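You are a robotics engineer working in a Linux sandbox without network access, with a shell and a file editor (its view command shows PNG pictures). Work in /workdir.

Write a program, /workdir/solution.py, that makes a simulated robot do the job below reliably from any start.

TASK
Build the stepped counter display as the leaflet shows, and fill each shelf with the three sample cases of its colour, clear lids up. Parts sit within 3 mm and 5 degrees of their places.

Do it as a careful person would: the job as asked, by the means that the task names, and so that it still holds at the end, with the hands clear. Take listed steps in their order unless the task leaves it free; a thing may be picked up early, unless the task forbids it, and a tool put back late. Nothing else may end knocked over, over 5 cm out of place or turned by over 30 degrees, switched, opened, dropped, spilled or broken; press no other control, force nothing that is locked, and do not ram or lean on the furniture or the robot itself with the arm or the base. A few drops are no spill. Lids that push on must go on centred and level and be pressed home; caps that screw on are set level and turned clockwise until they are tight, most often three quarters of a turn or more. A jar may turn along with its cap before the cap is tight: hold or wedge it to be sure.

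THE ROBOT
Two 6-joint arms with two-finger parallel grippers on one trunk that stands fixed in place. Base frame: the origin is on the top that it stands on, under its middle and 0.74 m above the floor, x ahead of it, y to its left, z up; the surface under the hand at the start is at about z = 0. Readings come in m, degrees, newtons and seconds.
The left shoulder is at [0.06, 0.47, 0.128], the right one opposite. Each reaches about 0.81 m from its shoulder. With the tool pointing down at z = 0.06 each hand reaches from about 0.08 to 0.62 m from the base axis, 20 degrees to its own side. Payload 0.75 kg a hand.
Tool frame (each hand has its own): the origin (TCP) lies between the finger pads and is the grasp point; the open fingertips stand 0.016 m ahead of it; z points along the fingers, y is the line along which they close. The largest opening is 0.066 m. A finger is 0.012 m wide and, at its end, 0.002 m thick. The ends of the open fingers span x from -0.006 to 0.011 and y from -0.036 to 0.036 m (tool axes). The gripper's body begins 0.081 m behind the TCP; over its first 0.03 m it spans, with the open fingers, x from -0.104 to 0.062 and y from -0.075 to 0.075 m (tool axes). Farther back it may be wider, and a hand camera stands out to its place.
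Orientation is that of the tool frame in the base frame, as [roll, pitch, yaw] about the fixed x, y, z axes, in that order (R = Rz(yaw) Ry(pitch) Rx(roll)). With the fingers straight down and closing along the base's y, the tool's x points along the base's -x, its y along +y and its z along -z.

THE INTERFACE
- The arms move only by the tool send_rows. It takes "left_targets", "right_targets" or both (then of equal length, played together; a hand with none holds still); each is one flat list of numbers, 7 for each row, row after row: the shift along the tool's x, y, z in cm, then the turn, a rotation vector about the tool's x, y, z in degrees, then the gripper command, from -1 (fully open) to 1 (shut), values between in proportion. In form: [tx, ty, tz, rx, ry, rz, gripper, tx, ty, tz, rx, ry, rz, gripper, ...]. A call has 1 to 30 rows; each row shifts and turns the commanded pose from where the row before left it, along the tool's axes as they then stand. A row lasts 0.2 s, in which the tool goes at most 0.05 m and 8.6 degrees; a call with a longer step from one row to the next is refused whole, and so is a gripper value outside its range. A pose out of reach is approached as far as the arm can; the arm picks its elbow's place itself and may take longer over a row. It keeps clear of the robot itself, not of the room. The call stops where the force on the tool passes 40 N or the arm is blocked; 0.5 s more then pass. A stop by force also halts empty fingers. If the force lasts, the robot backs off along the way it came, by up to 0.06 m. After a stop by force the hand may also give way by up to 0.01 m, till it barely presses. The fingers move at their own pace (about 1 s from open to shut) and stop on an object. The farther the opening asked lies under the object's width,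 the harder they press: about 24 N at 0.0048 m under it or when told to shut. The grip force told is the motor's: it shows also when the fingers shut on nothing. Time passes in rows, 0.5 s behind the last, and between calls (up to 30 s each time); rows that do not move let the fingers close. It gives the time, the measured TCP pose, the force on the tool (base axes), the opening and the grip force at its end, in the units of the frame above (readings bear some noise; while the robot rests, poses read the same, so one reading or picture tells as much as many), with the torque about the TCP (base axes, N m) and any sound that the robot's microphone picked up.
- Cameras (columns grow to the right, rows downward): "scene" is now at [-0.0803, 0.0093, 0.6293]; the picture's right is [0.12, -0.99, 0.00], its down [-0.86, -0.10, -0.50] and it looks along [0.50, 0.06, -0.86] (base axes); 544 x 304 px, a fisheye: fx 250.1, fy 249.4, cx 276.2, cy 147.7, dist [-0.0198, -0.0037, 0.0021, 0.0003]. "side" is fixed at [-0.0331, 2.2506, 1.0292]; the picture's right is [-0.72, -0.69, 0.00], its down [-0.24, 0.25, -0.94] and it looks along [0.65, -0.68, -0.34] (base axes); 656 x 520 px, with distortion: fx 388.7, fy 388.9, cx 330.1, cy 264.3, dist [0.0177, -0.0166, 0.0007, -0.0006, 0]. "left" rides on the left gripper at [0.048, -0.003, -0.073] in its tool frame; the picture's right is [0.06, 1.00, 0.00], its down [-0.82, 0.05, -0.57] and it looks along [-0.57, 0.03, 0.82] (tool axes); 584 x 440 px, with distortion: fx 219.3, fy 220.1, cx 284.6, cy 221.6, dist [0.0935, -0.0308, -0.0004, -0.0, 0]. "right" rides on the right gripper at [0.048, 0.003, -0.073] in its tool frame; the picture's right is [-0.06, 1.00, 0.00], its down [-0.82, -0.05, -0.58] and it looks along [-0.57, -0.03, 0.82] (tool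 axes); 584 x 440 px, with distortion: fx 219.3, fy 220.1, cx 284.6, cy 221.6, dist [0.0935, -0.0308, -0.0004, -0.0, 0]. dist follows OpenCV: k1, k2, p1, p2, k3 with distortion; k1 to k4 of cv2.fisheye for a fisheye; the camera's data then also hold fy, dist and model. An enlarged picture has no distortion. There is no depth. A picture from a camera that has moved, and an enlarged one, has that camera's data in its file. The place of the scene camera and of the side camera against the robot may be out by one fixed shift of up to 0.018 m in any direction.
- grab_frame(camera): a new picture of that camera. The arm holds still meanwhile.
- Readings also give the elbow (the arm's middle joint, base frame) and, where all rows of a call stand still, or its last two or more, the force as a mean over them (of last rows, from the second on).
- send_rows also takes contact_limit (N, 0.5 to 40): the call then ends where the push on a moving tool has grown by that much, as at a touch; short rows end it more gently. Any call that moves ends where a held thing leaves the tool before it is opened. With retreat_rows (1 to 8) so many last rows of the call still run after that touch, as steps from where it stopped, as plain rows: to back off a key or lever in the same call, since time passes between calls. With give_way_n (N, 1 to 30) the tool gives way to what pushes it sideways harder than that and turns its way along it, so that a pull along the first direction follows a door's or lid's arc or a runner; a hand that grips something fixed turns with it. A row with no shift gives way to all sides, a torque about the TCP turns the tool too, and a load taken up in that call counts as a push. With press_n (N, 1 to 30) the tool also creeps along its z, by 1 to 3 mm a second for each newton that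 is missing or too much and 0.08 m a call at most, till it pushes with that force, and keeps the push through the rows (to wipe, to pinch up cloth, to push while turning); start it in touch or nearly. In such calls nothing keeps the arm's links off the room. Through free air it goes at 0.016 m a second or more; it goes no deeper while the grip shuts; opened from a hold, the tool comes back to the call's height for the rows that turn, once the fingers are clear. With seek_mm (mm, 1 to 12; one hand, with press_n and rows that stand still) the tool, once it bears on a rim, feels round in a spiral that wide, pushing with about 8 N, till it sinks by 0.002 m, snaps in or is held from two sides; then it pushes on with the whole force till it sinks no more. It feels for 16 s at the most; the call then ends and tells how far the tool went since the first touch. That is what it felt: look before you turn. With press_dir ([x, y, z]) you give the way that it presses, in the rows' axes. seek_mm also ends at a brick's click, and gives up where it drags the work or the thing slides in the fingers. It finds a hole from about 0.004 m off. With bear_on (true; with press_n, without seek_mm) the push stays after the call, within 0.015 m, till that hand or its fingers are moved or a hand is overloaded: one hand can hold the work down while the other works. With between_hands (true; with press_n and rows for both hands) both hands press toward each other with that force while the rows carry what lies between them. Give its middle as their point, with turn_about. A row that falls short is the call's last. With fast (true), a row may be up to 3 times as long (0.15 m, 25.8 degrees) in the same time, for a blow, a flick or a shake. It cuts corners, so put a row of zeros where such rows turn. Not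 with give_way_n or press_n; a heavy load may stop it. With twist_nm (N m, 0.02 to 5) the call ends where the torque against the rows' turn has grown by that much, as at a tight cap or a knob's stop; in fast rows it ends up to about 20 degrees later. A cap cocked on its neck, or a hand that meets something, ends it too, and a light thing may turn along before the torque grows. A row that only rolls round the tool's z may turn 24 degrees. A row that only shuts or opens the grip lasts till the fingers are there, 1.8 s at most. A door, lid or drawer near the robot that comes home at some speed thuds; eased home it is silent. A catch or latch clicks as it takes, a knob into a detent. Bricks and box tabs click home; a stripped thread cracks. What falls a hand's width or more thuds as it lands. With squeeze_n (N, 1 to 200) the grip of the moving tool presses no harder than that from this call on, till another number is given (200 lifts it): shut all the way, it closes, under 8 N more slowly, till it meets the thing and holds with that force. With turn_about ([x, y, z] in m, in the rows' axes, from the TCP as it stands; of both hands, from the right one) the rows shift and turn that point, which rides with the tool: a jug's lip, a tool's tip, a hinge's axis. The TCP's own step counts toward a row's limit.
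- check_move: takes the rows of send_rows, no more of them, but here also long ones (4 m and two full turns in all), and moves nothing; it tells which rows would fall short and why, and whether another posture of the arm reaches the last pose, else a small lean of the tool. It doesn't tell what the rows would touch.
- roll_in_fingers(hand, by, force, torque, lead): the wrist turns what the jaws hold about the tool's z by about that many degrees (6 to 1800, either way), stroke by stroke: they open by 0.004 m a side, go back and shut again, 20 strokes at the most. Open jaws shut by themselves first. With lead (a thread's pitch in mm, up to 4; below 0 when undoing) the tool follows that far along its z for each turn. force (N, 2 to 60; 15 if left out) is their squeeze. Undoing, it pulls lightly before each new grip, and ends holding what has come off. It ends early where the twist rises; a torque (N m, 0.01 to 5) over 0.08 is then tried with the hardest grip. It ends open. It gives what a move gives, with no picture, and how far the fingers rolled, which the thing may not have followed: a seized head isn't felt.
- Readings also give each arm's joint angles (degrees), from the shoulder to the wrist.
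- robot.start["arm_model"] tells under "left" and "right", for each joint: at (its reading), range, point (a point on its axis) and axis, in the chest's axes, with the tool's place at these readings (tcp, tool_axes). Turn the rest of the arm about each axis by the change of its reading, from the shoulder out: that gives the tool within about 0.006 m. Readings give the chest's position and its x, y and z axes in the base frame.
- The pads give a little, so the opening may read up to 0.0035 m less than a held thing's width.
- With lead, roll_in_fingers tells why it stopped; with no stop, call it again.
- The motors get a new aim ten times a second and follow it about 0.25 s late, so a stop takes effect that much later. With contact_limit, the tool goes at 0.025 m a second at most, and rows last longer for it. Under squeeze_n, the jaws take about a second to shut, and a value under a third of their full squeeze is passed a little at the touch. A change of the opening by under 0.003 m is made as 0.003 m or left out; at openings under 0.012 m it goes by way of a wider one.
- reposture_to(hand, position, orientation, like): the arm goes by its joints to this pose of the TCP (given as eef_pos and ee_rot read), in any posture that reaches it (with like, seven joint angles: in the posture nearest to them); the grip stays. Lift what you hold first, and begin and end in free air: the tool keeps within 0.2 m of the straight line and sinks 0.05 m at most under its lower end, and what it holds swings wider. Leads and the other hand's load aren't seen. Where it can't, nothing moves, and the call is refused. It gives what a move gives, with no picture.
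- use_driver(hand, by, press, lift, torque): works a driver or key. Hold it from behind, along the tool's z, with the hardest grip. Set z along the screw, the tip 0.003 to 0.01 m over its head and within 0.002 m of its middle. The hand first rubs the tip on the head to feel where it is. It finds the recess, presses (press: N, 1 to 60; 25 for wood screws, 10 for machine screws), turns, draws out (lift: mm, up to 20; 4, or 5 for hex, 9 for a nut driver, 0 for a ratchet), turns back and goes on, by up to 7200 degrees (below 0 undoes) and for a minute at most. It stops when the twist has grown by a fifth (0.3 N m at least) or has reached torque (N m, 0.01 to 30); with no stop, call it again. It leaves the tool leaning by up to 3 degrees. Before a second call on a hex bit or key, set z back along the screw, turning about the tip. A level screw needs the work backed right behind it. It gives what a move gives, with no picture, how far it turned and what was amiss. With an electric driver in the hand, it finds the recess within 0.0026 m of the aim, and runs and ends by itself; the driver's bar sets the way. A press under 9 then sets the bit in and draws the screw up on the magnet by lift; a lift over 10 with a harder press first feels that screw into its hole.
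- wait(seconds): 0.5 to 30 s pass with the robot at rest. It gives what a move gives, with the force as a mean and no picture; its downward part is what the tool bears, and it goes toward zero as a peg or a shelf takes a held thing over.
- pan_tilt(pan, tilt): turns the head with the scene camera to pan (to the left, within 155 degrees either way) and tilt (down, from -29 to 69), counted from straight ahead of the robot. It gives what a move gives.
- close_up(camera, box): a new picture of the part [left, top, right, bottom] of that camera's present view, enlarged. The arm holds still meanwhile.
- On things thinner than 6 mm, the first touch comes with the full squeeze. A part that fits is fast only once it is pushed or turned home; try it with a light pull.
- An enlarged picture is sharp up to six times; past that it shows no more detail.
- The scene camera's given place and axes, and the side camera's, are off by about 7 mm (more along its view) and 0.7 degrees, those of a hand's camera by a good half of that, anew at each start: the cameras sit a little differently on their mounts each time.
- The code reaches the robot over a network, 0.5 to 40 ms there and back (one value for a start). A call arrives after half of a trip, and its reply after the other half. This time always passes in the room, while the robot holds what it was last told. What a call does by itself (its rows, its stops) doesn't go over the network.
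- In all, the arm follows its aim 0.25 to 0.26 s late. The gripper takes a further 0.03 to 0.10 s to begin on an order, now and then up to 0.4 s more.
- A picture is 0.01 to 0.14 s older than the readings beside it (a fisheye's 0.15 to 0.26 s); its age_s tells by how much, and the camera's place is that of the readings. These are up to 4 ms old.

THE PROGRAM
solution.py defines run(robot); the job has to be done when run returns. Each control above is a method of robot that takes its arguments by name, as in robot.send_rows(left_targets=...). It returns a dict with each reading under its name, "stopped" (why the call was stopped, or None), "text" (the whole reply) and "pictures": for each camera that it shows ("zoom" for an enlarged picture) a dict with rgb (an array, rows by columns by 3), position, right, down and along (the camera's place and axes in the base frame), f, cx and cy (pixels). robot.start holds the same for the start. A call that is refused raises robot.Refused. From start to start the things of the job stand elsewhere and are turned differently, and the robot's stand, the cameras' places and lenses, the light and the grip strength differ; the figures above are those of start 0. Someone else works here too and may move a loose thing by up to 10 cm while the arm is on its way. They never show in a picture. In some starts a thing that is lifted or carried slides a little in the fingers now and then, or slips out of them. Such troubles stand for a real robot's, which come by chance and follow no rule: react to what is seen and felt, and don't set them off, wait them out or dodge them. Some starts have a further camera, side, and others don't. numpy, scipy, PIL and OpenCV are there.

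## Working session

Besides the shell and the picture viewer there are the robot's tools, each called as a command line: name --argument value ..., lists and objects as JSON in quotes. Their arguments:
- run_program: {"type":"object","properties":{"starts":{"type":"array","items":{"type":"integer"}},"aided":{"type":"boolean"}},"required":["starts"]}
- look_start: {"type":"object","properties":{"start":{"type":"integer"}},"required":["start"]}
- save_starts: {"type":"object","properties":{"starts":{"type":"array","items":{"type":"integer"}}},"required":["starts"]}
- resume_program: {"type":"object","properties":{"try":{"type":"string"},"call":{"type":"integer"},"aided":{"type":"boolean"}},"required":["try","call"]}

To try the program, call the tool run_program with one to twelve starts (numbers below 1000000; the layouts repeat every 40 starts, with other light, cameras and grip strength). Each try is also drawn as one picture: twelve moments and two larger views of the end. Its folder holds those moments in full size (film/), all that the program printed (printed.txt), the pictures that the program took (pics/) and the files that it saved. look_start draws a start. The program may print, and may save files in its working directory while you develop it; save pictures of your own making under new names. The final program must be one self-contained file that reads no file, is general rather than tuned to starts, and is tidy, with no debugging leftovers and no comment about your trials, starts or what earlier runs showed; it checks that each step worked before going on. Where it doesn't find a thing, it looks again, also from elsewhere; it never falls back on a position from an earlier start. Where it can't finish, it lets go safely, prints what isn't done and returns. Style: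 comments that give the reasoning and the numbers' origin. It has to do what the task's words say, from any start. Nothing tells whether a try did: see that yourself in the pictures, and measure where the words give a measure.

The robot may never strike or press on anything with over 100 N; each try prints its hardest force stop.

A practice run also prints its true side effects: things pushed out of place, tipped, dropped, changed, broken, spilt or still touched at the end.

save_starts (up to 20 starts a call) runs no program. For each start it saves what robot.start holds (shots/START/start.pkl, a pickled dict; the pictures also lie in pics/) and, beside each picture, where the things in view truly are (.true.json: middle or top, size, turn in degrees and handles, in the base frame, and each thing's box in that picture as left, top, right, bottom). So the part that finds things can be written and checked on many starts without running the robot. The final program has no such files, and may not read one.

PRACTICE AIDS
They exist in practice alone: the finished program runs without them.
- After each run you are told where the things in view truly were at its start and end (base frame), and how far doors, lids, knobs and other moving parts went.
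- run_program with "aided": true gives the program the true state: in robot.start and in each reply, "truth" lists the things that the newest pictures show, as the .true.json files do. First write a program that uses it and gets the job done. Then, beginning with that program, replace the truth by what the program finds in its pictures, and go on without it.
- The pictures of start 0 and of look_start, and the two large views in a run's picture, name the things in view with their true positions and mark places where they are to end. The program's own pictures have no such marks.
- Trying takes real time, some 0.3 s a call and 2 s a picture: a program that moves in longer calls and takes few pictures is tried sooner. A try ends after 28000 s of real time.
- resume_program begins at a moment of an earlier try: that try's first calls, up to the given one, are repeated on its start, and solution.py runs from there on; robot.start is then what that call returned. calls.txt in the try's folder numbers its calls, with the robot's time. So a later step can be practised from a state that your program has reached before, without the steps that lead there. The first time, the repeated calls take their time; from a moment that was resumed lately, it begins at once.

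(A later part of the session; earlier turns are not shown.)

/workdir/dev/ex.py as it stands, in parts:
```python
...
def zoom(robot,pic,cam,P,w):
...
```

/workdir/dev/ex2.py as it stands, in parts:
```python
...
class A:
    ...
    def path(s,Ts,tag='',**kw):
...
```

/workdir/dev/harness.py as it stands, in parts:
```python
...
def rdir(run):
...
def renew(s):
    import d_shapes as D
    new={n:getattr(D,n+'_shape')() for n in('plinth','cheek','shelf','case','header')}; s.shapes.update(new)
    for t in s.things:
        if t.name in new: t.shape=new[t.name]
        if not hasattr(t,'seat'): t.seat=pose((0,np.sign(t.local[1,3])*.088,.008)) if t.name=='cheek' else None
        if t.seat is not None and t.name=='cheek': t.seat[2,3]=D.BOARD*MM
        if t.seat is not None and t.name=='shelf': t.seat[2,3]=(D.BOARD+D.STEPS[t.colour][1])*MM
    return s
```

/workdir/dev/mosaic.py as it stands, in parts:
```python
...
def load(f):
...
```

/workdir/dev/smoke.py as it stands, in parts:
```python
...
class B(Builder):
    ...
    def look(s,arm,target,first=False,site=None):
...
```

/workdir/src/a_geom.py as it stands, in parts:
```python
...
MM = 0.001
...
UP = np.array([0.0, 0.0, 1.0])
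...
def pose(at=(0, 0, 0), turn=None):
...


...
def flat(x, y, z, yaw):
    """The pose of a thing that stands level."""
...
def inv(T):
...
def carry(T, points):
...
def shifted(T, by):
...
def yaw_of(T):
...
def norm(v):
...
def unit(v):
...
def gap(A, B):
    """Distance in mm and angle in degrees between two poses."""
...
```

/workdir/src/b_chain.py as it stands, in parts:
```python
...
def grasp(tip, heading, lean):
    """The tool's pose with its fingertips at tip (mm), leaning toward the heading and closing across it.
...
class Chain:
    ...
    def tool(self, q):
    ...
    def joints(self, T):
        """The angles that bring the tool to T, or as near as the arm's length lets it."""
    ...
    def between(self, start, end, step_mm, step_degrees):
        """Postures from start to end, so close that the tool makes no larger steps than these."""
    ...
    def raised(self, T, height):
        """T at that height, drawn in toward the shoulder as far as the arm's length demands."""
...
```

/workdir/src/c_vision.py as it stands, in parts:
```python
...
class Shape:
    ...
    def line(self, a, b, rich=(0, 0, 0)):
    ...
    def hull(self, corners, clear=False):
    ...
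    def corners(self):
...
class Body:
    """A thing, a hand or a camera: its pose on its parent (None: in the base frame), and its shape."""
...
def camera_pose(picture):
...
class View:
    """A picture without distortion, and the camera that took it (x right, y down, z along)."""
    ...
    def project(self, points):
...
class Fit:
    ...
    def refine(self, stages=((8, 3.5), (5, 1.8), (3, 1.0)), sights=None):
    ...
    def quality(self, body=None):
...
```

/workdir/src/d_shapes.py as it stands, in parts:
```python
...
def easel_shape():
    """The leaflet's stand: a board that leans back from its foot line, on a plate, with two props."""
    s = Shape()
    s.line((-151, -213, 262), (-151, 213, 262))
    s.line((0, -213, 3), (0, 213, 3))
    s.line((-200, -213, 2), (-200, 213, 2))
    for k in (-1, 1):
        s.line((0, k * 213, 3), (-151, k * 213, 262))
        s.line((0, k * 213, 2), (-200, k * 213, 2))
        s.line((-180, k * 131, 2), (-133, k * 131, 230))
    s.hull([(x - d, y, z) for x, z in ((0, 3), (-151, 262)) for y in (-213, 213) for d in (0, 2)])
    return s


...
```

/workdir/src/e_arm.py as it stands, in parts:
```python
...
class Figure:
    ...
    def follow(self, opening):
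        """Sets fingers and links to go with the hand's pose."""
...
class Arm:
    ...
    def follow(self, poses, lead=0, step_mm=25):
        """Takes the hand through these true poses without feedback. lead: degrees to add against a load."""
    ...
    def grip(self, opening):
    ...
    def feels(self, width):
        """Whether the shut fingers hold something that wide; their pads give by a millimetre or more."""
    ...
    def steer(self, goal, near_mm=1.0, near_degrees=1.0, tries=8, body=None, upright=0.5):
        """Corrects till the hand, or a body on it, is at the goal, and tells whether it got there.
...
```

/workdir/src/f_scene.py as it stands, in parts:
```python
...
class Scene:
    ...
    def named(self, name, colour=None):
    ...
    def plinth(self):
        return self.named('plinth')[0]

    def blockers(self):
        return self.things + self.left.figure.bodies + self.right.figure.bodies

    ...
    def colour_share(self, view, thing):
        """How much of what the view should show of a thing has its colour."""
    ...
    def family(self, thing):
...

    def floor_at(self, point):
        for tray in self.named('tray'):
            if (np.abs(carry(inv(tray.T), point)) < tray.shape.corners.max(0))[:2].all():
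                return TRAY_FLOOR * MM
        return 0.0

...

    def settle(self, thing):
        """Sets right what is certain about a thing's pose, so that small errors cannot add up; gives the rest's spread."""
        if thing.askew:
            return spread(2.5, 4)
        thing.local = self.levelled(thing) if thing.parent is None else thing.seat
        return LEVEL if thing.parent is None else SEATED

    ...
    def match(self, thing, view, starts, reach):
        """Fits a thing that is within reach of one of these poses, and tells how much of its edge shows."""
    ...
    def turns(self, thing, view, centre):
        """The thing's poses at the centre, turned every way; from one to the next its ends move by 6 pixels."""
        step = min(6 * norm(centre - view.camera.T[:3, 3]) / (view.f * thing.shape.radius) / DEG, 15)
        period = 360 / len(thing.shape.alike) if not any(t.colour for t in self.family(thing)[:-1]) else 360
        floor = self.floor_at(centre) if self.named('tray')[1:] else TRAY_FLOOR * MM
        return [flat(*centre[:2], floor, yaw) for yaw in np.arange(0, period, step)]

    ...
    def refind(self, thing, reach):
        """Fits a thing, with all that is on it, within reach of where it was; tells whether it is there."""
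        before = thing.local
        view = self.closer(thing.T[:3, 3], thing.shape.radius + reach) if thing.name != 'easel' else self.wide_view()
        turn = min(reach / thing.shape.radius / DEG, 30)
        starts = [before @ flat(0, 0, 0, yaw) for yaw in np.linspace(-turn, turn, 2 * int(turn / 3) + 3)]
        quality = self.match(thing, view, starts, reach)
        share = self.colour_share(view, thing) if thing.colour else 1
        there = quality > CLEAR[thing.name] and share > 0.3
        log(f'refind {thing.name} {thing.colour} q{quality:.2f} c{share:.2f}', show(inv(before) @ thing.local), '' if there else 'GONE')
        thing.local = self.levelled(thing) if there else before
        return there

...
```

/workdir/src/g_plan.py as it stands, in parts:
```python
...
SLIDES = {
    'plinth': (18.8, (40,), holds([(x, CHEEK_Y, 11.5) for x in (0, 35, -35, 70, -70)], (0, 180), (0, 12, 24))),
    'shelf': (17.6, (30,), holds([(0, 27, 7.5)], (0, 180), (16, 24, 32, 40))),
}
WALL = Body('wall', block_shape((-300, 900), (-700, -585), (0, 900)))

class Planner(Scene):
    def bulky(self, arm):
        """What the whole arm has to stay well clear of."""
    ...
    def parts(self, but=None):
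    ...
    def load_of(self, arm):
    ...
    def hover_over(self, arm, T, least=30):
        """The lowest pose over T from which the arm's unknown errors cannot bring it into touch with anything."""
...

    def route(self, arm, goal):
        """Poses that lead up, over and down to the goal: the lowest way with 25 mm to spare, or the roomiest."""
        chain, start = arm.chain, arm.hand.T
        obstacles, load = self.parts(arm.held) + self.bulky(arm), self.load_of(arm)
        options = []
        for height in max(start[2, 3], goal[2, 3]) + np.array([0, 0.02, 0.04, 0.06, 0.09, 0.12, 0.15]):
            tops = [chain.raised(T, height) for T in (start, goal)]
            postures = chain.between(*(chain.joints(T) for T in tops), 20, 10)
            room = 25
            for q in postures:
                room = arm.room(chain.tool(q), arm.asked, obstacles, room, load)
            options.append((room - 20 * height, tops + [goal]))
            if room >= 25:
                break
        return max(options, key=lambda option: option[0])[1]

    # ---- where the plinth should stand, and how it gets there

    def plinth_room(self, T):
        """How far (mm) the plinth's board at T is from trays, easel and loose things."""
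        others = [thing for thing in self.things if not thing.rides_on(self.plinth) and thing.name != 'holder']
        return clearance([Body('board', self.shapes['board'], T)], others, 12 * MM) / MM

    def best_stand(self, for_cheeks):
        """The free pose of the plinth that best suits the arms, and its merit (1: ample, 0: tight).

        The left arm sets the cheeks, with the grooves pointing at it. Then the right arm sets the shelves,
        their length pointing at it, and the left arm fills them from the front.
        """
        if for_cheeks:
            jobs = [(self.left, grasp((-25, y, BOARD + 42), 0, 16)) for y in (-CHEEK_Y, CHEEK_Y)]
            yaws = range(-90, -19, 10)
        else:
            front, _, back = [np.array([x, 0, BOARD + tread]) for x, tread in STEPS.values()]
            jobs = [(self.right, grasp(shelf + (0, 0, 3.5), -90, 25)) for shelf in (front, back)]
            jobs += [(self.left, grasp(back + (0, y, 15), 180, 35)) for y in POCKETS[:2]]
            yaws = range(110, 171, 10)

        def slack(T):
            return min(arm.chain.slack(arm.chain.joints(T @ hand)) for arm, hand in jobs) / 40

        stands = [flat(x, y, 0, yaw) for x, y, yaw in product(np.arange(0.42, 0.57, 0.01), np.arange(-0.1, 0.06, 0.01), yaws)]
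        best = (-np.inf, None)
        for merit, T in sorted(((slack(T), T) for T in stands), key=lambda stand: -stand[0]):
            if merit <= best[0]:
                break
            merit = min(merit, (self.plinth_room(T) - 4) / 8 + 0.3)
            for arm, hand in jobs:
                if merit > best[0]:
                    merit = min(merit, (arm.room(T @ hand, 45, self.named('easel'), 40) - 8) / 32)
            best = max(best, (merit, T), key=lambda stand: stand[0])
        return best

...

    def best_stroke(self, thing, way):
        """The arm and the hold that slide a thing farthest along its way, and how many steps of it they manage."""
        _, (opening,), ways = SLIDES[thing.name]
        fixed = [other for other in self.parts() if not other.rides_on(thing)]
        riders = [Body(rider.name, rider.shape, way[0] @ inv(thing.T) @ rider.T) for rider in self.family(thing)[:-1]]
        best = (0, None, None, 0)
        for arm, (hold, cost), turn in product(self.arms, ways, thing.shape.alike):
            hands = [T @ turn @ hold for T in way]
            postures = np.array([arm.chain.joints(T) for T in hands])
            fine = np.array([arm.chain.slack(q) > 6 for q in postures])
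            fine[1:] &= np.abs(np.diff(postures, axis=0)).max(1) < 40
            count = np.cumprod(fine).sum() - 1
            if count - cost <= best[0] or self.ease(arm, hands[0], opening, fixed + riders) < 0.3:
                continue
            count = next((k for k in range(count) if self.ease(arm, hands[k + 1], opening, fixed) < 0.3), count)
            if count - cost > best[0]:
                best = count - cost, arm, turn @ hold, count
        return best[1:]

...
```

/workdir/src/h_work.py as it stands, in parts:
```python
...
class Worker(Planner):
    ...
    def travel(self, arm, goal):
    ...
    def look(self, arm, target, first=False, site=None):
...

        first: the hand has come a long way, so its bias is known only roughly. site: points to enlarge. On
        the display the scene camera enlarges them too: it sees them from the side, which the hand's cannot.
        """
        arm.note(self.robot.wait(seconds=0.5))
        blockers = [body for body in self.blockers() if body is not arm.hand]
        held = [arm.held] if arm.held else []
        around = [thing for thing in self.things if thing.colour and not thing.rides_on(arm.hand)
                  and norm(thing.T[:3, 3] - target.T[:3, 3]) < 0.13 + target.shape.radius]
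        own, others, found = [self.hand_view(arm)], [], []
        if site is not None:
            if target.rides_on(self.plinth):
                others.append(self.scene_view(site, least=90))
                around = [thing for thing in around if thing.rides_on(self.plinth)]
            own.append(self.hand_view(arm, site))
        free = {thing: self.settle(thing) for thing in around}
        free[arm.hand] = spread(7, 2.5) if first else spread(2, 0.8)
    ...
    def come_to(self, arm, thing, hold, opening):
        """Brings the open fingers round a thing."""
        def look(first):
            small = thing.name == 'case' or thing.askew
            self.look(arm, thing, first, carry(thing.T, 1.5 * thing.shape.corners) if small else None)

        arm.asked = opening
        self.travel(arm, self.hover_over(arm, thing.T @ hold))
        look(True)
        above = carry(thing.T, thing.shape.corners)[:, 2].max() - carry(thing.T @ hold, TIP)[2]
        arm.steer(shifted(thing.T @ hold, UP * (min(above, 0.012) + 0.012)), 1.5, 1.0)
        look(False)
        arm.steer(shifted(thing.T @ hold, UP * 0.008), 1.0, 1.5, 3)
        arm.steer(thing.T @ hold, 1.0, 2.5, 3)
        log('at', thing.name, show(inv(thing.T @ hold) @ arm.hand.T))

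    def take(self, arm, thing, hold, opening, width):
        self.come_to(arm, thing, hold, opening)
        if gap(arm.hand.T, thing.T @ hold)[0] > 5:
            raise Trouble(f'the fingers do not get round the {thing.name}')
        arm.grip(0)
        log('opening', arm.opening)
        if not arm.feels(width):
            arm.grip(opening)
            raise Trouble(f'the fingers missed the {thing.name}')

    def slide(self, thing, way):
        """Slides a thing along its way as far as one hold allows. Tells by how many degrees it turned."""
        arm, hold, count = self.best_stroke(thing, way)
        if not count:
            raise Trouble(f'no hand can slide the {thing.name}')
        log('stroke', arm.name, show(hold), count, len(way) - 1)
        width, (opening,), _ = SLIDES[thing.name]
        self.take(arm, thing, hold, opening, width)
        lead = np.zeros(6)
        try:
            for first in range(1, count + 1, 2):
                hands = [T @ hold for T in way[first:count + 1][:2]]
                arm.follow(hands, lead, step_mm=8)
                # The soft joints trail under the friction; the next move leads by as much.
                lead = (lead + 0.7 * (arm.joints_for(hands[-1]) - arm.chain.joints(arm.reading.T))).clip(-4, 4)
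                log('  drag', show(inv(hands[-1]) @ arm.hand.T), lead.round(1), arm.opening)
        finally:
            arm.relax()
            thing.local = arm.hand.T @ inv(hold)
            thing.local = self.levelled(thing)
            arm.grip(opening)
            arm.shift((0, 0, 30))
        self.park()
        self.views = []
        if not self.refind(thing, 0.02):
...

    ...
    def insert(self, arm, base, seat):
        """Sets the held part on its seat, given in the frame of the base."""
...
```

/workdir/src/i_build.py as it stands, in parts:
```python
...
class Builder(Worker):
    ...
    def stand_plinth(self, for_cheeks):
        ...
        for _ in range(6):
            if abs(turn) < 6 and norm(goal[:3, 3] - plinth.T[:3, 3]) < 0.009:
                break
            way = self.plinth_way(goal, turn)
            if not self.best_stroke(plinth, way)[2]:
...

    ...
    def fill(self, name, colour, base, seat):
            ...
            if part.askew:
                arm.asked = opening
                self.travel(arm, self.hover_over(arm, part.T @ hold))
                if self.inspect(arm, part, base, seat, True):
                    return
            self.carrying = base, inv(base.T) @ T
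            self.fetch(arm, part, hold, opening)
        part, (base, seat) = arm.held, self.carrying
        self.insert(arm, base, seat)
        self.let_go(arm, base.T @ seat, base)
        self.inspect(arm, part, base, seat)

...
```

View /workdir/dev/v/t.png

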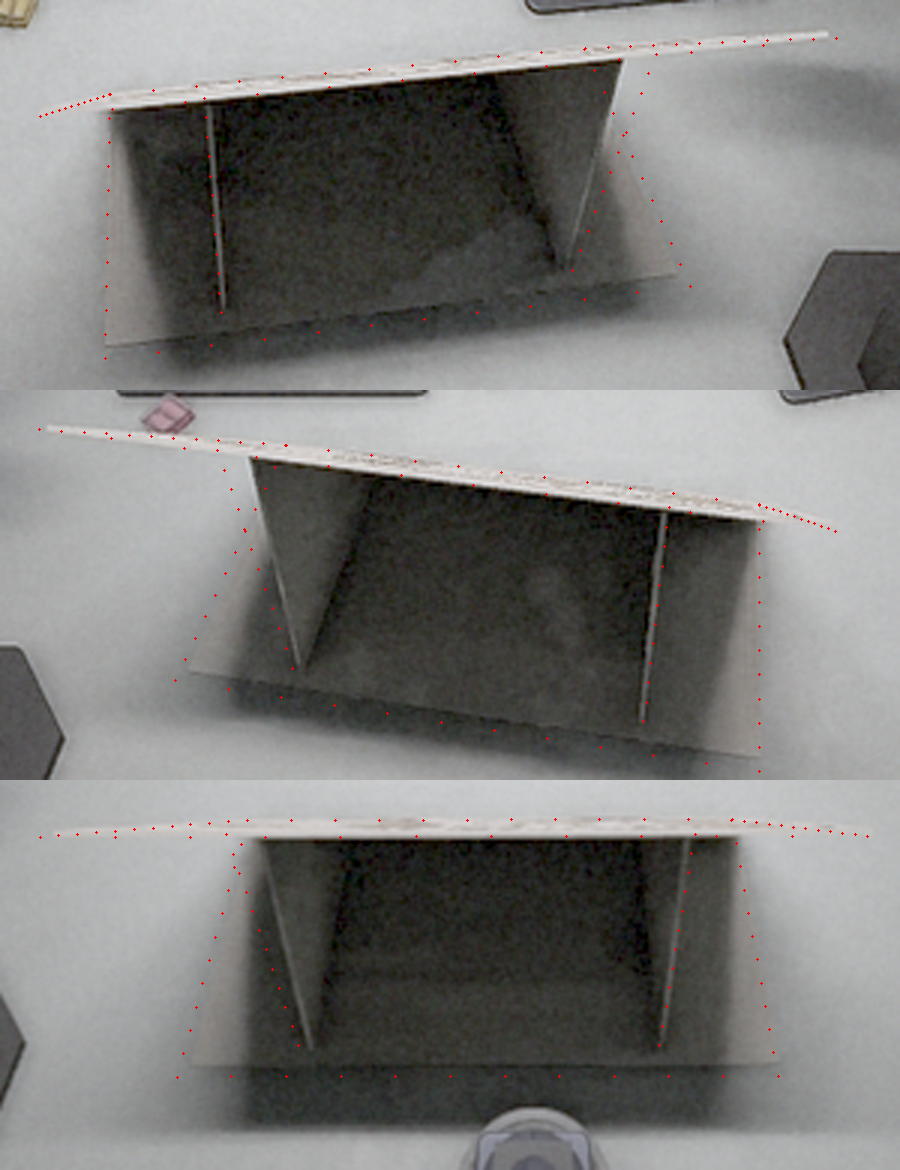

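```bash
cd /workdir/dev; cat > /tmp/e2.py <<'E'
import sys; sys.path.insert(0,'/workdir/dev')
from harness import *
from mosaic import load
from i_build import *
from scipy.optimize import least_squares
D=[]
obs=[dict(TR=(827,35),BL=(106,345),BR=(679,274),FL=(224,309),FR=(567,266),pl=(208,105),pr=(621,60),foot=(350,72),top=(350,86),top2=(200,100)),
 dict(TL=(47,428),BL=(188,671),BR=(757,756),FL=(302,668),FR=(643,721),pl=(252,458),pr=(665,513),foot=(450,463),top=(450,481),top2=(700,513)),
 dict(TL=(55,833),BL=(193,1066),BR=(780,1065),FL=(312,1049),FR=(662,1047),pl=(262,840),pr=(688,839),foot=(450,820),top=(450,838),top2=(700,838))]
for i,(run,st) in enumerate((('39:3','1'),('39:0','1'),('39:10','1'))):
    s,n=pickle.load(open(f'{rdir(run)}/state_{st}.pkl','rb'))
    fs=sorted(glob.glob(f'{rdir(run)}/pics/*zoom.png'))
    m=load(fs[2]); v=View(m,Body('c',local=pose(turn=camera_pose(m)[:3,:3]),parent=s.head),s.white)
    e=s.named('easel')[0]; P=v.project(carry(e.T,e.shape.edges)); lo=(P.reshape(-1,2).min(0)-12).astype(int)
    D.append((v,e.T,{k:(np.array(p)-(0,390*i))/3-.5+lo for k,p in obs[i].items()}))
def res(p):
    W,L,tilt,PW,BX,PY,FX,TZ=p[:8]; r=[(tilt-30)/2,(W-PW)/2]
    xt,zt=-L*np.sin(tilt*DEG),3+L*np.cos(tilt*DEG)
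    for i,(v,T,o) in enumerate(D):
        x,y,a=p[8+3*i:11+3*i]; T=flat(*T[:2,3],0,yaw_of(T))@flat(x*MM,y*MM,0,a); pr=lambda *q:v.project(carry(T,np.array(q)*MM))
        pts=dict(TL=(xt,W,zt),TR=(xt,-W,zt),BL=(BX,PW,2),BR=(BX,-PW,2),FL=(FX,PY,2),FR=(FX,-PY,2))
        top=(-(TZ-3)*np.tan(tilt*DEG)-2)
        ls=dict(pl=((FX,PY,2),(top,PY,TZ)),pr=((FX,-PY,2),(top,-PY,TZ)),foot=((0,-W,3),(0,W,3)),top=((xt,-W,zt),(xt,W,zt)),top2=((xt,-W,zt),(xt,W,zt)))
        for k,q in o.items():
            if k in pts: r+=list(pr(*pts[k])-q)
            else:
                a,b=pr(*ls[k][0]),pr(*ls[k][1]); d=unit(b-a); r.append(d[0]*(q-a)[1]-d[1]*(q-a)[0])
    return np.array(r+[(TZ-230)/50])
o=least_squares(res,[213,299,30,213,-200,131,-180,230]+[0]*9); print(o.x.round(1),np.abs(o.fun).max().round(2),o.fun.std().round(2)); print(np.sqrt(np.diag(np.linalg.inv(o.jac.T@o.jac)))[:8].round(1)*.5)
E
python3 /tmp/e2.py
```

```text
[ 209.8  301.5   30.4  209.7 -192.6  127.3 -180.1  204.7    1.3    2.6    0.3    1.    -2.3   -0.    -0.7   -6.1   -0.2] 1.09 0.41
[1.05 1.75 0.15 0.45 0.95 0.4  0.95 1.5 ]
```

```bash
cd /workdir && python3 - <<'E'
import re
def sub(f,a,b):
    s=open(f).read(); assert s.count(a)==1,(f,a,s.count(a)); open(f,'w').write(s.replace(a,b))
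open('/workdir/dev/ed.py','w').write('''def sub(f,a,b):
    f='/workdir/src/'+f+'.py'; s=open(f).read(); assert s.count(a)==1,(f,a,s.count(a)); open(f,'w').write(s.replace(a,b))
def span(f,a,z,b):
    """replace from the start of a up to (not including) z"""
    f='/workdir/src/'+f+'.py'; s=open(f).read(); assert s.count(a)==1,(f,a,s.count(a)); i=s.index(a); j=s.index(z,i+1) if z else len(s); open(f,'w').write(s[:i]+b+s[j:])
''')
E
cd dev && python3 - <<'E'
from ed import *
span('d_shapes','''    s.line((-151, -213, 262), (-151, 213, 262))''','''    return s


def holder''','''    s.line((-152, -210, 263), (-152, 210, 263))
    s.line((0, -210, 3), (0, 210, 3))
    s.line((-192.5, -210, 2), (-192.5, 210, 2))
    for k in (-1, 1):
        s.line((0, k * 210, 3), (-152, k * 210, 263))
        s.line((0, k * 210, 2), (-192.5, k * 210, 2))
        s.line((-180, k * 127.3, 2), (-120, k * 127.3, 205))
    s.hull([(x - d, y, z) for x, z in ((0, 3), (-152, 263)) for y in (-210, 210) for d in (0, 2)])
''')
span('f_scene','    def floor_at(self, point):','    def settle(','''    def floor_at(self, thing, point):
        """The height of what a thing stands on at this point: parts may be on a tray, the rest is on the table."""
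        trays = self.named('tray')
        on_tray = not trays[1:] or any((np.abs(carry(inv(tray.T), point)) < tray.shape.corners.max(0))[:2].all()
                                       for tray in trays)
        return TRAY_FLOOR * MM * (thing.name in GRIPPED and on_tray)

    def levelled(self, thing):
        """The thing's pose if it stands level on the table or its tray."""
        return flat(*thing.T[:2, 3], self.floor_at(thing, thing.T[:3, 3]), yaw_of(thing.T))

''')
sub('f_scene','''        floor = self.floor_at(centre) if self.named('tray')[1:] else TRAY_FLOOR * MM
        return [flat(*centre[:2], floor, yaw) for yaw in np.arange(0, period, step)]''','''        return [flat(*centre[:2], self.floor_at(thing, centre), yaw) for yaw in np.arange(0, period, step)]''')
sub('f_scene','''        quality = self.match(thing, view, starts, reach)
        share = self.colour_share(view, thing) if''','''        stayed = Fit([(view, self.family(thing))], {thing: 2 * LEVEL}, self.blockers()).refine().quality(), thing.local
        moved = self.match(thing, view, starts, reach), thing.local
        quality, thing.local = moved if moved[0] > stayed[0] + 0.04 else stayed
        share = self.colour_share(view, thing) if''')
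sub('g_plan',"(x, CHEEK_Y, 11.5)","(x, CHEEK_Y, 13.5)")
span('g_plan','    def route(self, arm, goal):','    # ---- where the plinth','''    def route(self, arm, goal):
        """Poses that lead straight up, over and straight down to the goal: the lowest way with 25 mm to spare, or the roomiest."""
        chain, start = arm.chain, arm.hand.T
        obstacles, load = self.parts(arm.held) + self.bulky(arm), self.load_of(arm)
        options = []
        for height in max(start[2, 3], goal[2, 3]) + np.array([0, 0.02, 0.04, 0.06, 0.09, 0.12, 0.15]):
            up, down = ([chain.raised(T, z) for z in np.linspace(T[2, 3], height, int((height - T[2, 3]) / 0.05) + 2)[1:]]
                        for T in (start, goal))
            over = [chain.tool(q) for q in chain.between(chain.joints(up[-1]), chain.joints(down[-1]), 20, 10)]
            room = 25
            for T in up[1:] + over + down[1:]:
                room = arm.room(T, arm.asked, obstacles, room, load)
            options.append((room - 20 * height, up + down[::-1] + [goal]))
            if room >= 25:
                break
        return max(options, key=lambda option: option[0])[1]

''')
span('g_plan','    def best_stand(self, for_cheeks):','    def best_stroke(','''    def reach_slack(self, T, for_cheeks):
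        """How well the arms' joints do their work on the plinth at T (1: ample, 0: tight)."""
        return min(self.arms[k].chain.slack(self.arms[k].chain.joints(T @ hand)) for k, hand in STAND_JOBS[for_cheeks]) / 40

    def stand_merit(self, T, for_cheeks):
        """The same, with the arms' room beside the leaflet taken into account."""
        room = min(self.arms[k].room(T @ hand, 45, self.named('easel'), 40) for k, hand in STAND_JOBS[for_cheeks])
        return min(self.reach_slack(T, for_cheeks), (room - 8) / 32)

    def best_stand(self, for_cheeks):
        """The merit of the free pose of the plinth that best suits the arms, and that pose."""
        yaws = range(-90, -19, 10) if for_cheeks else range(110, 171, 10)
        stands = [flat(x, y, 0, yaw) for x, y, yaw in product(np.arange(0.42, 0.57, 0.01), np.arange(-0.1, 0.06, 0.01), yaws)]
        best = (-np.inf, None)
        for merit, T in sorted(((self.reach_slack(T, for_cheeks), T) for T in stands), key=lambda stand: -stand[0]):
            if merit <= best[0]:
                break
            merit = min(merit, (self.plinth_room(T) - 4) / 8 + 0.3)
            if merit > best[0]:
                best = max(best, (min(merit, self.stand_merit(T, for_cheeks)), T), key=lambda stand: stand[0])
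        return best

    def plinth_way(self, goal, turn):
        """Poses of the plinth from here to the goal, turning by so many degrees and dodging what is near."""
        start, enough = self.plinth.T, min(self.plinth_room(goal), 6)
        count = int(max(gap(start, goal)[0] / 15, abs(turn) / 10)) + 1
        dodges = sorted((np.array([x, y, 0]) * MM for x, y in product(range(0, 25, 6), range(-30, 31, 5))), key=norm)
        way = [start]
        for part in np.arange(1, count + 1) / count:
            T = flat(*(start[:2, 3] * (1 - part) + goal[:2, 3] * part), 0, yaw_of(start) + turn * part)
            best = (-np.inf, T)
            for dodge in dodges:
                room = self.plinth_room(shifted(T, dodge)) - 0.05 * norm(dodge) / MM
                best = max(best, (room, shifted(T, dodge)), key=lambda option: option[0])
                if room > enough - 0.1:
                    break
            way.append(best[1])
        return way

''')
sub('g_plan','''WALL = Body(''','''# The hardest poses (0: of the left hand, 1: of the right) in the plinth's frame, for its two stands. The left arm
# sets the cheeks, with the grooves pointing at it. Then the right arm sets the shelves, their length pointing at
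# it, and the left arm fills them from the front.
STAND_JOBS = {
    True: [(0, grasp((-25, y, BOARD + 42), 0, 16)) for y in (-CHEEK_Y, CHEEK_Y)],
    False: [(1, grasp((STEPS[colour][0], 0, BOARD + STEPS[colour][1] + 3.5), -90, 25)) for colour in ('pink', 'yellow')]
    + [(0, grasp((STEPS['yellow'][0], y, BOARD + STEPS['yellow'][1] + 15), 180, 35)) for y in POCKETS[:2]],
}
WALL = Body(''')
sub('i_build','''            if abs(turn) < 6 and norm(goal[:3, 3] - plinth.T[:3, 3]) < 0.009:
                break
''','''            if abs(turn) < 12 and self.stand_merit(flat(*plinth.T[:3, 3], yaw_of(goal) - turn), for_cheeks) > merit - 0.08:
                break
''')
sub('h_work','''        """Slides a thing along its way as far as one hold allows. Tells by how many degrees it turned."""''','''        """Slides a thing along its way as far as one hold allows."""''')
span('h_work','        arm.asked = opening\n        self.travel(arm, self.hover_over(arm, thing.T @ hold))','        look(False)','''        arm.asked = opening
        # From low down the camera sees little of the plinth but one straight ridge, which leaves the pose open.
        self.travel(arm, self.hover_over(arm, thing.T @ hold, 100 if thing is self.plinth else 30))
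        look(True)
        above = carry(thing.T, thing.shape.corners)[:, 2].max() - carry(thing.T @ hold, TIP)[2]
        near = shifted(thing.T @ hold, UP * (min(above, 0.012) + 0.012))
        if arm.hand.T[2, 3] - near[2, 3] > 0.03:
            arm.follow([arm.chain.raised(near, arm.hand.T[2, 3] - 0.005), near], step_mm=12)
        arm.steer(near, 1.5, 1.0)
''')
sub('h_work','''        if not arm.feels(width):
            arm.grip(opening)''','''        # A finger that reaches down beside the plinth's board holds its edge, 5.5 mm outside the ridge.
        if not (arm.feels(width) or thing is self.plinth and arm.feels(width + 5.5)):
            arm.grip(opening)''')
sub('h_work',"< 0.13 + target.shape.radius]","< 0.13 + target.shape.radius * (1 + first * (site is None))]")
E
grep -n "floor_at" ../src/*.py; cat smoke.py | head -50; python3 smoke.py 3 0 | tail -3
```

```text
../src/f_scene.py:132:    def floor_at(self, thing, point):
../src/f_scene.py:141:        return flat(*thing.T[:2, 3], self.floor_at(thing, thing.T[:3, 3]), yaw_of(thing.T))
../src/f_scene.py:174:        return [flat(*centre[:2], self.floor_at(thing, centre), yaw) for yaw in np.arange(0, period, step)]
# runs the whole job without vision on an ideal robot; python3 smoke.py start [trouble probability]
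from world import *
import a_geom,e_arm,f_scene,g_plan,h_work,i_build,random,time
from i_build import *
V='v' in sys.argv
for m in (e_arm,f_scene,g_plan,h_work,i_build): m.log=lambda *a:print(*a) if V and a[0] in('FILL','stand','TROUBLE','easel','stroke') else None
p=float(sys.argv[2]); random.seed(int(sys.argv[1]))
class B(Builder):
    def wake(s): pass
    def first_survey(s): pass
    def survey(s): pass
    def refind(s,t,r): return True
    def look(s,arm,target,first=False,site=None):
        arm.note(s.robot.wait()); arm.remember_bias()
        if random.random()<p: raise random.choice([Trouble('x'),BadHold('y'),Lost(arm.held or s.plinth)])
Arm.feels=lambda s,w:True
s=world(int(sys.argv[1]),B); t=time.time()
i_build.Builder=lambda r:s
for c in s.named('holder'): c.put(c.T,s.named('tray')[0])
i_build.run(s.robot); print(round(time.time()-t),'s')
The display is built and filled.
12 s
```

```bash
cd /workdir; sed -i "s/for n in('plinth','cheek','shelf','case','header')/for n in('plinth','cheek','shelf','case','header','easel')/" dev/harness.py
```

```text
(no output)
```

run_program --starts '[0,10,5,3]'

```text
start 0: the program ran to its end; ended at 1675 s after 1540 calls; force stops 0; side effects: none; picture: runs/040_start0/film.png
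truly, at the start (base frame, m): display plinth middle [0.52, 0.017, 0.011], turned 100.0 degrees; stepped cheek middle [0.53, 0.187, 0.055], turned 90.0 degrees; stepped cheek middle [0.53, 0.235, 0.055], turned 90.0 degrees; display shelf middle [0.562, -0.266, 0.009], turned 102.0 degrees; sample case middle [0.53, 0.345, 0.013], turned 83.0 degrees; sample case middle [0.605, 0.285, 0.013], turned 83.0 degrees; sample case middle [0.364, 0.391, 0.009], turned 147.0 degrees; display shelf middle [0.49, -0.282, 0.009], turned 102.0 degrees; sample case middle [0.605, 0.405, 0.013], turned 93.0 degrees; sample case middle [0.427, 0.28, 0.013], turned -6.0 degrees; sample case middle [0.53, 0.285, 0.013], turned 98.0 degrees; display shelf middle [0.635, -0.251, 0.009], turned 102.0 degrees; sample case middle [0.469, 0.39, 0.013], turned 44.0 degrees; sample case middle [0.552, 0.422, 0.013], turned 163.0 degrees; sample case middle [0.605, 0.345, 0.013], turned 88.0 degrees; header sign middle [0.429, -0.294, 0.042], turned 102.0 degrees
truly, at the end (base frame, m): display plinth middle [0.463, 0.005, 0.011], turned -153.0 degrees; stepped cheek middle [0.384, -0.034, 0.06], turned -153.0 degrees; stepped cheek middle [0.542, 0.044, 0.06], turned -153.0 degrees; display shelf middle [0.437, 0.058, 0.038], turned 26.0 degrees; sample case middle [0.485, 0.082, 0.046], turned 117.0 degrees; sample case middle [0.437, 0.058, 0.046], turned 117.0 degrees; sample case middle [0.389, 0.034, 0.046], turned 117.0 degrees; display shelf middle [0.46, 0.012, 0.06], turned 26.0 degrees; sample case middle [0.509, 0.035, 0.068], turned 27.0 degrees; sample case middle [0.412, -0.013, 0.068], turned 27.0 degrees; sample case middle [0.461, 0.011, 0.068], turned 117.0 degrees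; display shelf middle [0.483, -0.035, 0.082], turned 26.0 degrees; sample case middle [0.531, -0.012, 0.09], turned 117.0 degrees; sample case middle [0.434, -0.059, 0.09], turned -153.0 degrees; sample case middle [0.483, -0.035, 0.09], turned 117.0 degrees; header sign middle [0.497, -0.064, 0.119], turned 26.0 degrees
Trying again: the shelf has turned too far in the fingers
Trying again: the shelf has turned too far in the fingers
Trying again: the shelf is not where it was
Trying again: the shelf has turned too far in the fingers
Trying again: the left arm stopped: stopped in row 8 (left hand): the arm was blocked (upper arm on something outside); the commanded pose is now the measured one
Trying again: the plinth is not where it was
Trying again: the plinth is not where it was
The display is built and filled.

start 10: the program ran to its end; ended at 1706 s after 1656 calls; force stops 0; side effects: none; picture: runs/040_start10/film.png
truly, at the start (base frame, m): display plinth middle [0.522, 0.014, 0.011], turned 94.0 degrees; stepped cheek middle [0.53, 0.187, 0.055], turned 90.0 degrees; stepped cheek middle [0.53, 0.235, 0.055], turned 90.0 degrees; display shelf middle [0.547, -0.284, 0.009], turned 77.0 degrees; sample case middle [0.489, 0.335, 0.013], turned -175.0 degrees; sample case middle [0.569, 0.278, 0.013], turned 104.0 degrees; sample case middle [0.432, 0.414, 0.013], turned 13.0 degrees; display shelf middle [0.475, -0.268, 0.009], turned 77.0 degrees; sample case middle [0.605, 0.405, 0.013], turned 93.0 degrees; sample case middle [0.369, 0.278, 0.009], turned -88.0 degrees; sample case middle [0.426, 0.284, 0.013], turned 112.0 degrees; display shelf middle [0.62, -0.3, 0.009], turned 77.0 degrees; sample case middle [0.365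, 0.388, 0.009], turned -65.0 degrees; sample case middle [0.516, 0.427, 0.013], turned -130.0 degrees; sample case middle [0.605, 0.345, 0.013], turned 88.0 degrees; header sign middle [0.415, -0.255, 0.042], turned 77.0 degrees
truly, at the end (base frame, m): display plinth middle [0.468, 0.016, 0.011], turned -128.0 degrees; stepped cheek middle [0.522, 0.086, 0.06], turned -128.0 degrees; stepped cheek middle [0.414, -0.053, 0.06], turned -128.0 degrees; display shelf middle [0.421, 0.053, 0.038], turned -128.0 degrees; sample case middle [0.388, 0.01, 0.046], turned -128.0 degrees; sample case middle [0.422, 0.053, 0.046], turned -128.0 degrees; sample case middle [0.455, 0.095, 0.046], turned 52.0 degrees; display shelf middle [0.462, 0.021, 0.06], turned -128.0 degrees; sample case middle [0.495, 0.063, 0.068], turned 141.0 degrees; sample case middle [0.462, 0.02, 0.068], turned -128.0 degrees; sample case middle [0.429, -0.022, 0.068], turned -129.0 degrees; display shelf middle [0.503, -0.011, 0.082], turned 52.0 degrees; sample case middle [0.47, -0.054, 0.09], turned -129.0 degrees; sample case middle [0.536, 0.031, 0.09], turned 142.0 degrees; sample case middle [0.503, -0.012, 0.09], turned 142.0 degrees; header sign middle [0.414, -0.255, 0.042], turned 78.0 degrees
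Trying again: the fingers do not get round the plinth
Trying again: the shelf has turned too far in the fingers
Trying again: the plinth is not where it was
Trying again: the plinth is not where it was
Trying again: the plinth is not where it was
Trying again: the plinth is not where it was
Trying again: the plinth is not where it was
Trying again: the plinth is not where it was
Trying again: the plinth is not where it was
Trying again: the plinth is not where it was
Giving up: the plinth is not where it was
Not in place: blue header

start 5: the program ran to its end; ended at 1443 s after 1378 calls; force stops 0; side effects: none; picture: runs/040_start5/film.png
truly, at the start (base frame, m): display plinth middle [0.618, 0.015, 0.011], turned -83.0 degrees; stepped cheek middle [0.53, 0.187, 0.055], turned 90.0 degrees; stepped cheek middle [0.53, 0.235, 0.055], turned 90.0 degrees; display shelf middle [0.526, -0.262, 0.009], turned 90.0 degrees; sample case middle [0.367, 0.315, 0.009], turned 11.0 degrees; sample case middle [0.51, 0.327, 0.013], turned -99.0 degrees; sample case middle [0.455, 0.405, 0.013], turned 83.0 degrees; display shelf middle [0.452, -0.261, 0.009], turned 90.0 degrees; sample case middle [0.605, 0.405, 0.013], turned 93.0 degrees; sample case middle [0.455, 0.285, 0.013], turned 93.0 degrees; sample case middle [0.36, 0.394, 0.009], turned -61.0 degrees; display shelf middle [0.6, -0.262, 0.009], turned 90.0 degrees; sample case middle [0.455, 0.345, 0.013], turned 98.0 degrees; sample case middle [0.515, 0.385, 0.013], turned 165.0 degrees; sample case middle [0.586, 0.349, 0.013], turned 159.0 degrees; header sign middle [0.39, -0.261, 0.042], turned 90.0 degrees
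truly, at the end (base frame, m): display plinth middle [0.469, 0.001, 0.011], turned 51.0 degrees; stepped cheek middle [0.414, -0.068, 0.06], turned -129.0 degrees; stepped cheek middle [0.524, 0.069, 0.06], turned -129.0 degrees; display shelf middle [0.423, 0.039, 0.038], turned -129.0 degrees; sample case middle [0.389, -0.003, 0.046], turned 141.0 degrees; sample case middle [0.423, 0.038, 0.046], turned -39.0 degrees; sample case middle [0.457, 0.08, 0.046], turned 141.0 degrees; display shelf middle [0.463, 0.006, 0.06], turned 51.0 degrees; sample case middle [0.497, 0.047, 0.068], turned 141.0 degrees; sample case middle [0.429, -0.036, 0.068], turned 141.0 degrees; sample case middle [0.463, 0.005, 0.068], turned 51.0 degrees; display shelf middle [0.503, -0.027, 0.082], turned 51.0 degrees; sample case middle [0.538, 0.015, 0.09], turned 141.0 degrees; sample case middle [0.504, -0.027, 0.09], turned -129.0 degrees; sample case middle [0.47, -0.07, 0.09], turned 51.0 degrees; header sign middle [0.347, -0.261, 0.016], turned 89.0 degrees
Trying again: the plinth is not where it was
Trying again: the plinth is not where it was
Trying again: the plinth is not where it was
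Trying again: the plinth is not where it was
Trying again: the plinth is not where it was
Trying again: the plinth is not where it was
Trying again: the plinth is not where it was
Trying again: the plinth is not where it was
Giving up: the plinth is not where it was
Not in place: blue header

start 3: the program ran to its end; ended at 1124 s after 1036 calls; force stops 0; side effects: none; picture: runs/040_start3/film.png
truly, at the start (base frame, m): display plinth middle [0.513, -0.043, 0.011], turned 87.0 degrees; stepped cheek middle [0.53, 0.137, 0.055], turned 90.0 degrees; stepped cheek middle [0.53, 0.185, 0.055], turned 90.0 degrees; display shelf middle [0.546, -0.344, 0.009], turned 98.0 degrees; sample case middle [0.521, 0.317, 0.013], turned -127.0 degrees; sample case middle [0.605, 0.235, 0.013], turned 83.0 degrees; sample case middle [0.455, 0.355, 0.013], turned 83.0 degrees; display shelf middle [0.473, -0.353, 0.009], turned 98.0 degrees; sample case middle [0.586, 0.345, 0.013], turned 88.0 degrees; sample case middle [0.455, 0.235, 0.013], turned 93.0 degrees; sample case middle [0.53, 0.235, 0.013], turned 98.0 degrees; display shelf middle [0.619, -0.334, 0.009], turned 98.0 degrees; sample case middle [0.455, 0.295, 0.013], turned 98.0 degrees; sample case middle [0.361, 0.233, 0.009], turned 82.0 degrees; sample case middle [0.605, 0.295, 0.013], turned 88.0 degrees; header sign middle [0.411, -0.362, 0.042], turned 98.0 degrees
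truly, at the end (base frame, m): display plinth middle [0.44, -0.037, 0.011], turned -149.0 degrees; stepped cheek middle [0.515, 0.009, 0.06], turned -148.0 degrees; stepped cheek middle [0.365, -0.083, 0.06], turned -149.0 degrees; display shelf middle [0.409, 0.013, 0.038], turned -149.0 degrees; sample case middle [0.362, -0.015, 0.046], turned -58.0 degrees; sample case middle [0.41, 0.013, 0.046], turned 31.0 degrees; sample case middle [0.456, 0.041, 0.046], turned 121.0 degrees; display shelf middle [0.436, -0.031, 0.06], turned 31.0 degrees; sample case middle [0.483, -0.003, 0.068], turned 122.0 degrees; sample case middle [0.39, -0.06, 0.068], turned -149.0 degrees; sample case middle [0.437, -0.032, 0.068], turned 121.0 degrees; display shelf middle [0.463, -0.075, 0.082], turned 31.0 degrees; sample case middle [0.417, -0.103, 0.09], turned 121.0 degrees; sample case middle [0.463, -0.075, 0.09], turned 31.0 degrees; sample case middle [0.51, -0.047, 0.09], turned 121.0 degrees; header sign middle [0.481, -0.102, 0.119], turned -148.0 degrees
Trying again: the plinth is not where it was
Trying again: the plinth is not where it was
The display is built and filled.
```

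```bash
cd /workdir; cat > dev/tr <<'E'
#!/bin/bash
# tr RUN:start [lines before] [max troubles]: the log lines before each trouble
r=${1%%:*}; s=${1##*:}
grep -v "steer\|  drag\|^refind.* $\|^find" /workdir/runs/$(printf %03d $r)_start$s/log.txt | awk '/^   ov/{o="["$2"] ";next}{print o $0;o=""}' | grep -m ${3:-99} -B${2:-4} TROUBLE | sed 's/, / /g' | cut -c1-${4:-200}
E
chmod +x dev/tr; dev/tr 40:10 5 4; echo; dev/tr 40:5 4 2; echo; dev/tr 40:3 4
```

```text
  now [478.2 24.2 0.0 0.0 0.0 142.1] -12.064100634928508
stroke right [4.5 88.0 29.5 0.0 180.0 0.0] 2 2
[19] look right plinth q0.51 all0.55 [[16 57 58]]  hand [10.5 -9.2 -15.3 3.2 -5.7 -3.2] 
[20] look right plinth q0.63 all0.55 [[8 33 29]]  hand [13.9 -12.8 -12.4 3.0 -5.1 -2.0] 
at plinth [0.2 -0.7 -5.6 1.3 0.7 1.2]
TROUBLE the fingers do not get round the plinth
--
lifted 47.4 [632.5 -293.0 37.4 -0.5 0.2 168.2]
[35] look right plinth q0.69 all0.86 [[262] [211] [129 129]] held0.85 hand [-12.5 -2.4 -1.4 -5.1 -2.7 -1.6] [-0.3 -0.2 0.2 -0.9 -0.1 -0.1]
  seen [3.7 13.9 48.8 0.8 -1.1 0.7]
[36] look right plinth q0.67 all0.84 [[267] [30 200] [139 138]] held0.82 hand [-13.1 -2.1 -0.9 -5.0 -2.6 -1.3] [1.7 -0.2 -1.0 -0.4 -8.7 -0.1]
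  seen [0.5 -0.9 21.3 -8.3 0.4 -0.5]
TROUBLE the shelf has turned too far in the fingers
--
  seen [-9.8 -0.6 60.2 -1.2 2.5 -2.2]
[104] look right plinth q0.39 all0.70 [[272] [118 108 127] [166 166] [672]] held0.77 hand [-15.6 -11.4 0.1 -1.3 -3.2 1.4] [-2.7 0.1 -2.3 -0.2 -1.0 0.0]
  seen [-1.5 -0.5 41.2 -0.3 -0.4 -0.3]
  lower [1.1 -0.6 14.4] [1.0 -0.2 12.5] [1.3 -0.2 11.8] [1.3 -0.3 10.6] [1.3 -0.2 7.8] [1.4 -0.2 6.9] [1.4 -0.5 6.7]
[105] look right plinth q0.16 all0.67 [[247 243] [94 96 97] [155 181 157] [723]] held0.74 hand [-15.6 -13.1 0.5 -0.7 -3.1 1.7] [-1.3 0.1 -3.3 -0.1 -6.3 -0.0]
TROUBLE the plinth is not where it was
--
  seen [6.5 -0.7 50.9 -0.1 -0.6 1.1]
[107] look right plinth q0.44 all0.70 [[280] [119 114 113] [204]] held0.79 hand [-15.3 -9.2 -0.3 -2.3 -3.2 1.0] [-1.6 0.1 -2.7 -0.2 -6.0 0.0]
  seen [0.6 0.3 38.4 0.4 -0.0 0.1]
  lower [1.9 -0.5 3.7] [2.1 -0.3 1.6] [2.2 -0.5 1.0] [2.4 -1.8 0.8] [2.7 -2.3 1.0] [2.6 -2.9 1.0] [2.4 -3.8 1.1]
[108] look right plinth q0.23 all0.68 [[271 268] [100 104 100] [104 189 194] [741]] held0.78 hand [-15.7 -10.9 0.6 -1.4 -3.1 1.4] [-1.7 0.0 -3.2 -0.3 -5.1 0.3]
TROUBLE the plinth is not where it was

[98] look right plinth q0.52 all0.70 [[284] [90 79 92] [181 183]] held0.75 hand [7.0 -16.6 -5.4 -0.8 1.0 0.4] [-0.9 -0.2 3.6 0.1 -0.9 0.2]
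  seen [-1.6 0.9 39.8 0.1 -0.2 -0.1]
  lower [-0.3 -0.4 12.1] [-0.2 0.2 11.5] [-0.5 0.3 9.6] [-0.4 -0.0 7.4] [-0.4 0.3 4.9] [-0.3 0.3 2.2] [-0.5 0.1 -0.0]
[99] look right plinth q0.36 all0.67 [[305] [81 79 79] [191 190] [756]] held0.72 hand [6.9 -16.5 -5.4 -0.8 1.0 0.6] [-1.1 -0.1 3.5 0.1 -1.0 0.0]
TROUBLE the plinth is not where it was
--
[101] look right plinth q0.50 all0.71 [[284] [92 84 86] [180 183]] held0.75 hand [7.2 -16.2 -5.4 -0.8 1.0 0.4] [-1.0 -0.2 3.6 0.1 -0.8 0.2]
  seen [-0.7 0.5 39.2 -0.3 0.1 0.2]
  lower [-0.7 -0.1 10.4] [-0.6 0.5 8.3] [-0.5 0.7 6.2] [-0.6 0.3 4.2] [-0.6 -0.4 2.2] [-0.6 -0.2 0.9] [-0.6 0.7 0.2]
[102] look right plinth q0.34 all0.67 [[318] [74 75 78] [203 204 200] [754]] held0.66 hand [6.5 -16.4 -4.6 -0.9 1.0 0.5] [-0.4 0.3 1.9 0.4 -1.0 -0.2]
TROUBLE the plinth is not where it was

[100] look right plinth q0.45 all0.65 [[278] [70 79 79] [128 127]] held0.51 hand [6.9 -5.4 -10.8 -1.1 -1.4 6.6] [-10.8 0.3 -13.3 0.6 -4.7 0.0]
  seen [0.0 -4.2 45.0 -4.2 -0.1 0.3]
  lower [0.8 -1.3 10.4] [0.6 -1.6 9.9] [0.7 -1.6 9.2] [0.7 -1.7 7.2] [0.6 -1.7 5.5] [0.5 -1.0 3.7] [0.3 -1.6 3.3]
[101] look right plinth q0.29 all0.67 [[258 257] [75 78 76] [162 165 161] [723]] held0.65 hand [7.4 -5.8 -11.8 -0.9 -1.2 6.7] [-9.3 0.0 -11.1 0.2 -3.3 0.4]
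TROUBLE the plinth is not where it was
--
[103] look right plinth q0.52 all0.65 [[281] [94 90 91] [135]] held0.52 hand [7.6 -5.1 -10.1 -1.4 -1.5 6.4] [-10.6 0.2 -12.6 0.3 -6.1 0.2]
  seen [0.3 -0.2 39.7 -0.5 0.0 0.3]
  lower [0.4 -0.6 7.5] [0.3 -1.0 7.1] [0.2 -1.2 6.8] [0.5 -2.3 6.2] [0.7 -2.8 4.2] [0.9 -3.5 3.3] [0.9 -4.3 3.4]
[104] look right plinth q0.17 all0.67 [[216 228] [76 76 77] [157 155 156] [722]] held0.65 hand [7.6 -6.0 -10.9 -1.0 -1.3 6.7] [-9.2 0.1 -11.5 0.3 -4.5 0.3]
TROUBLE the plinth is not where it was
```

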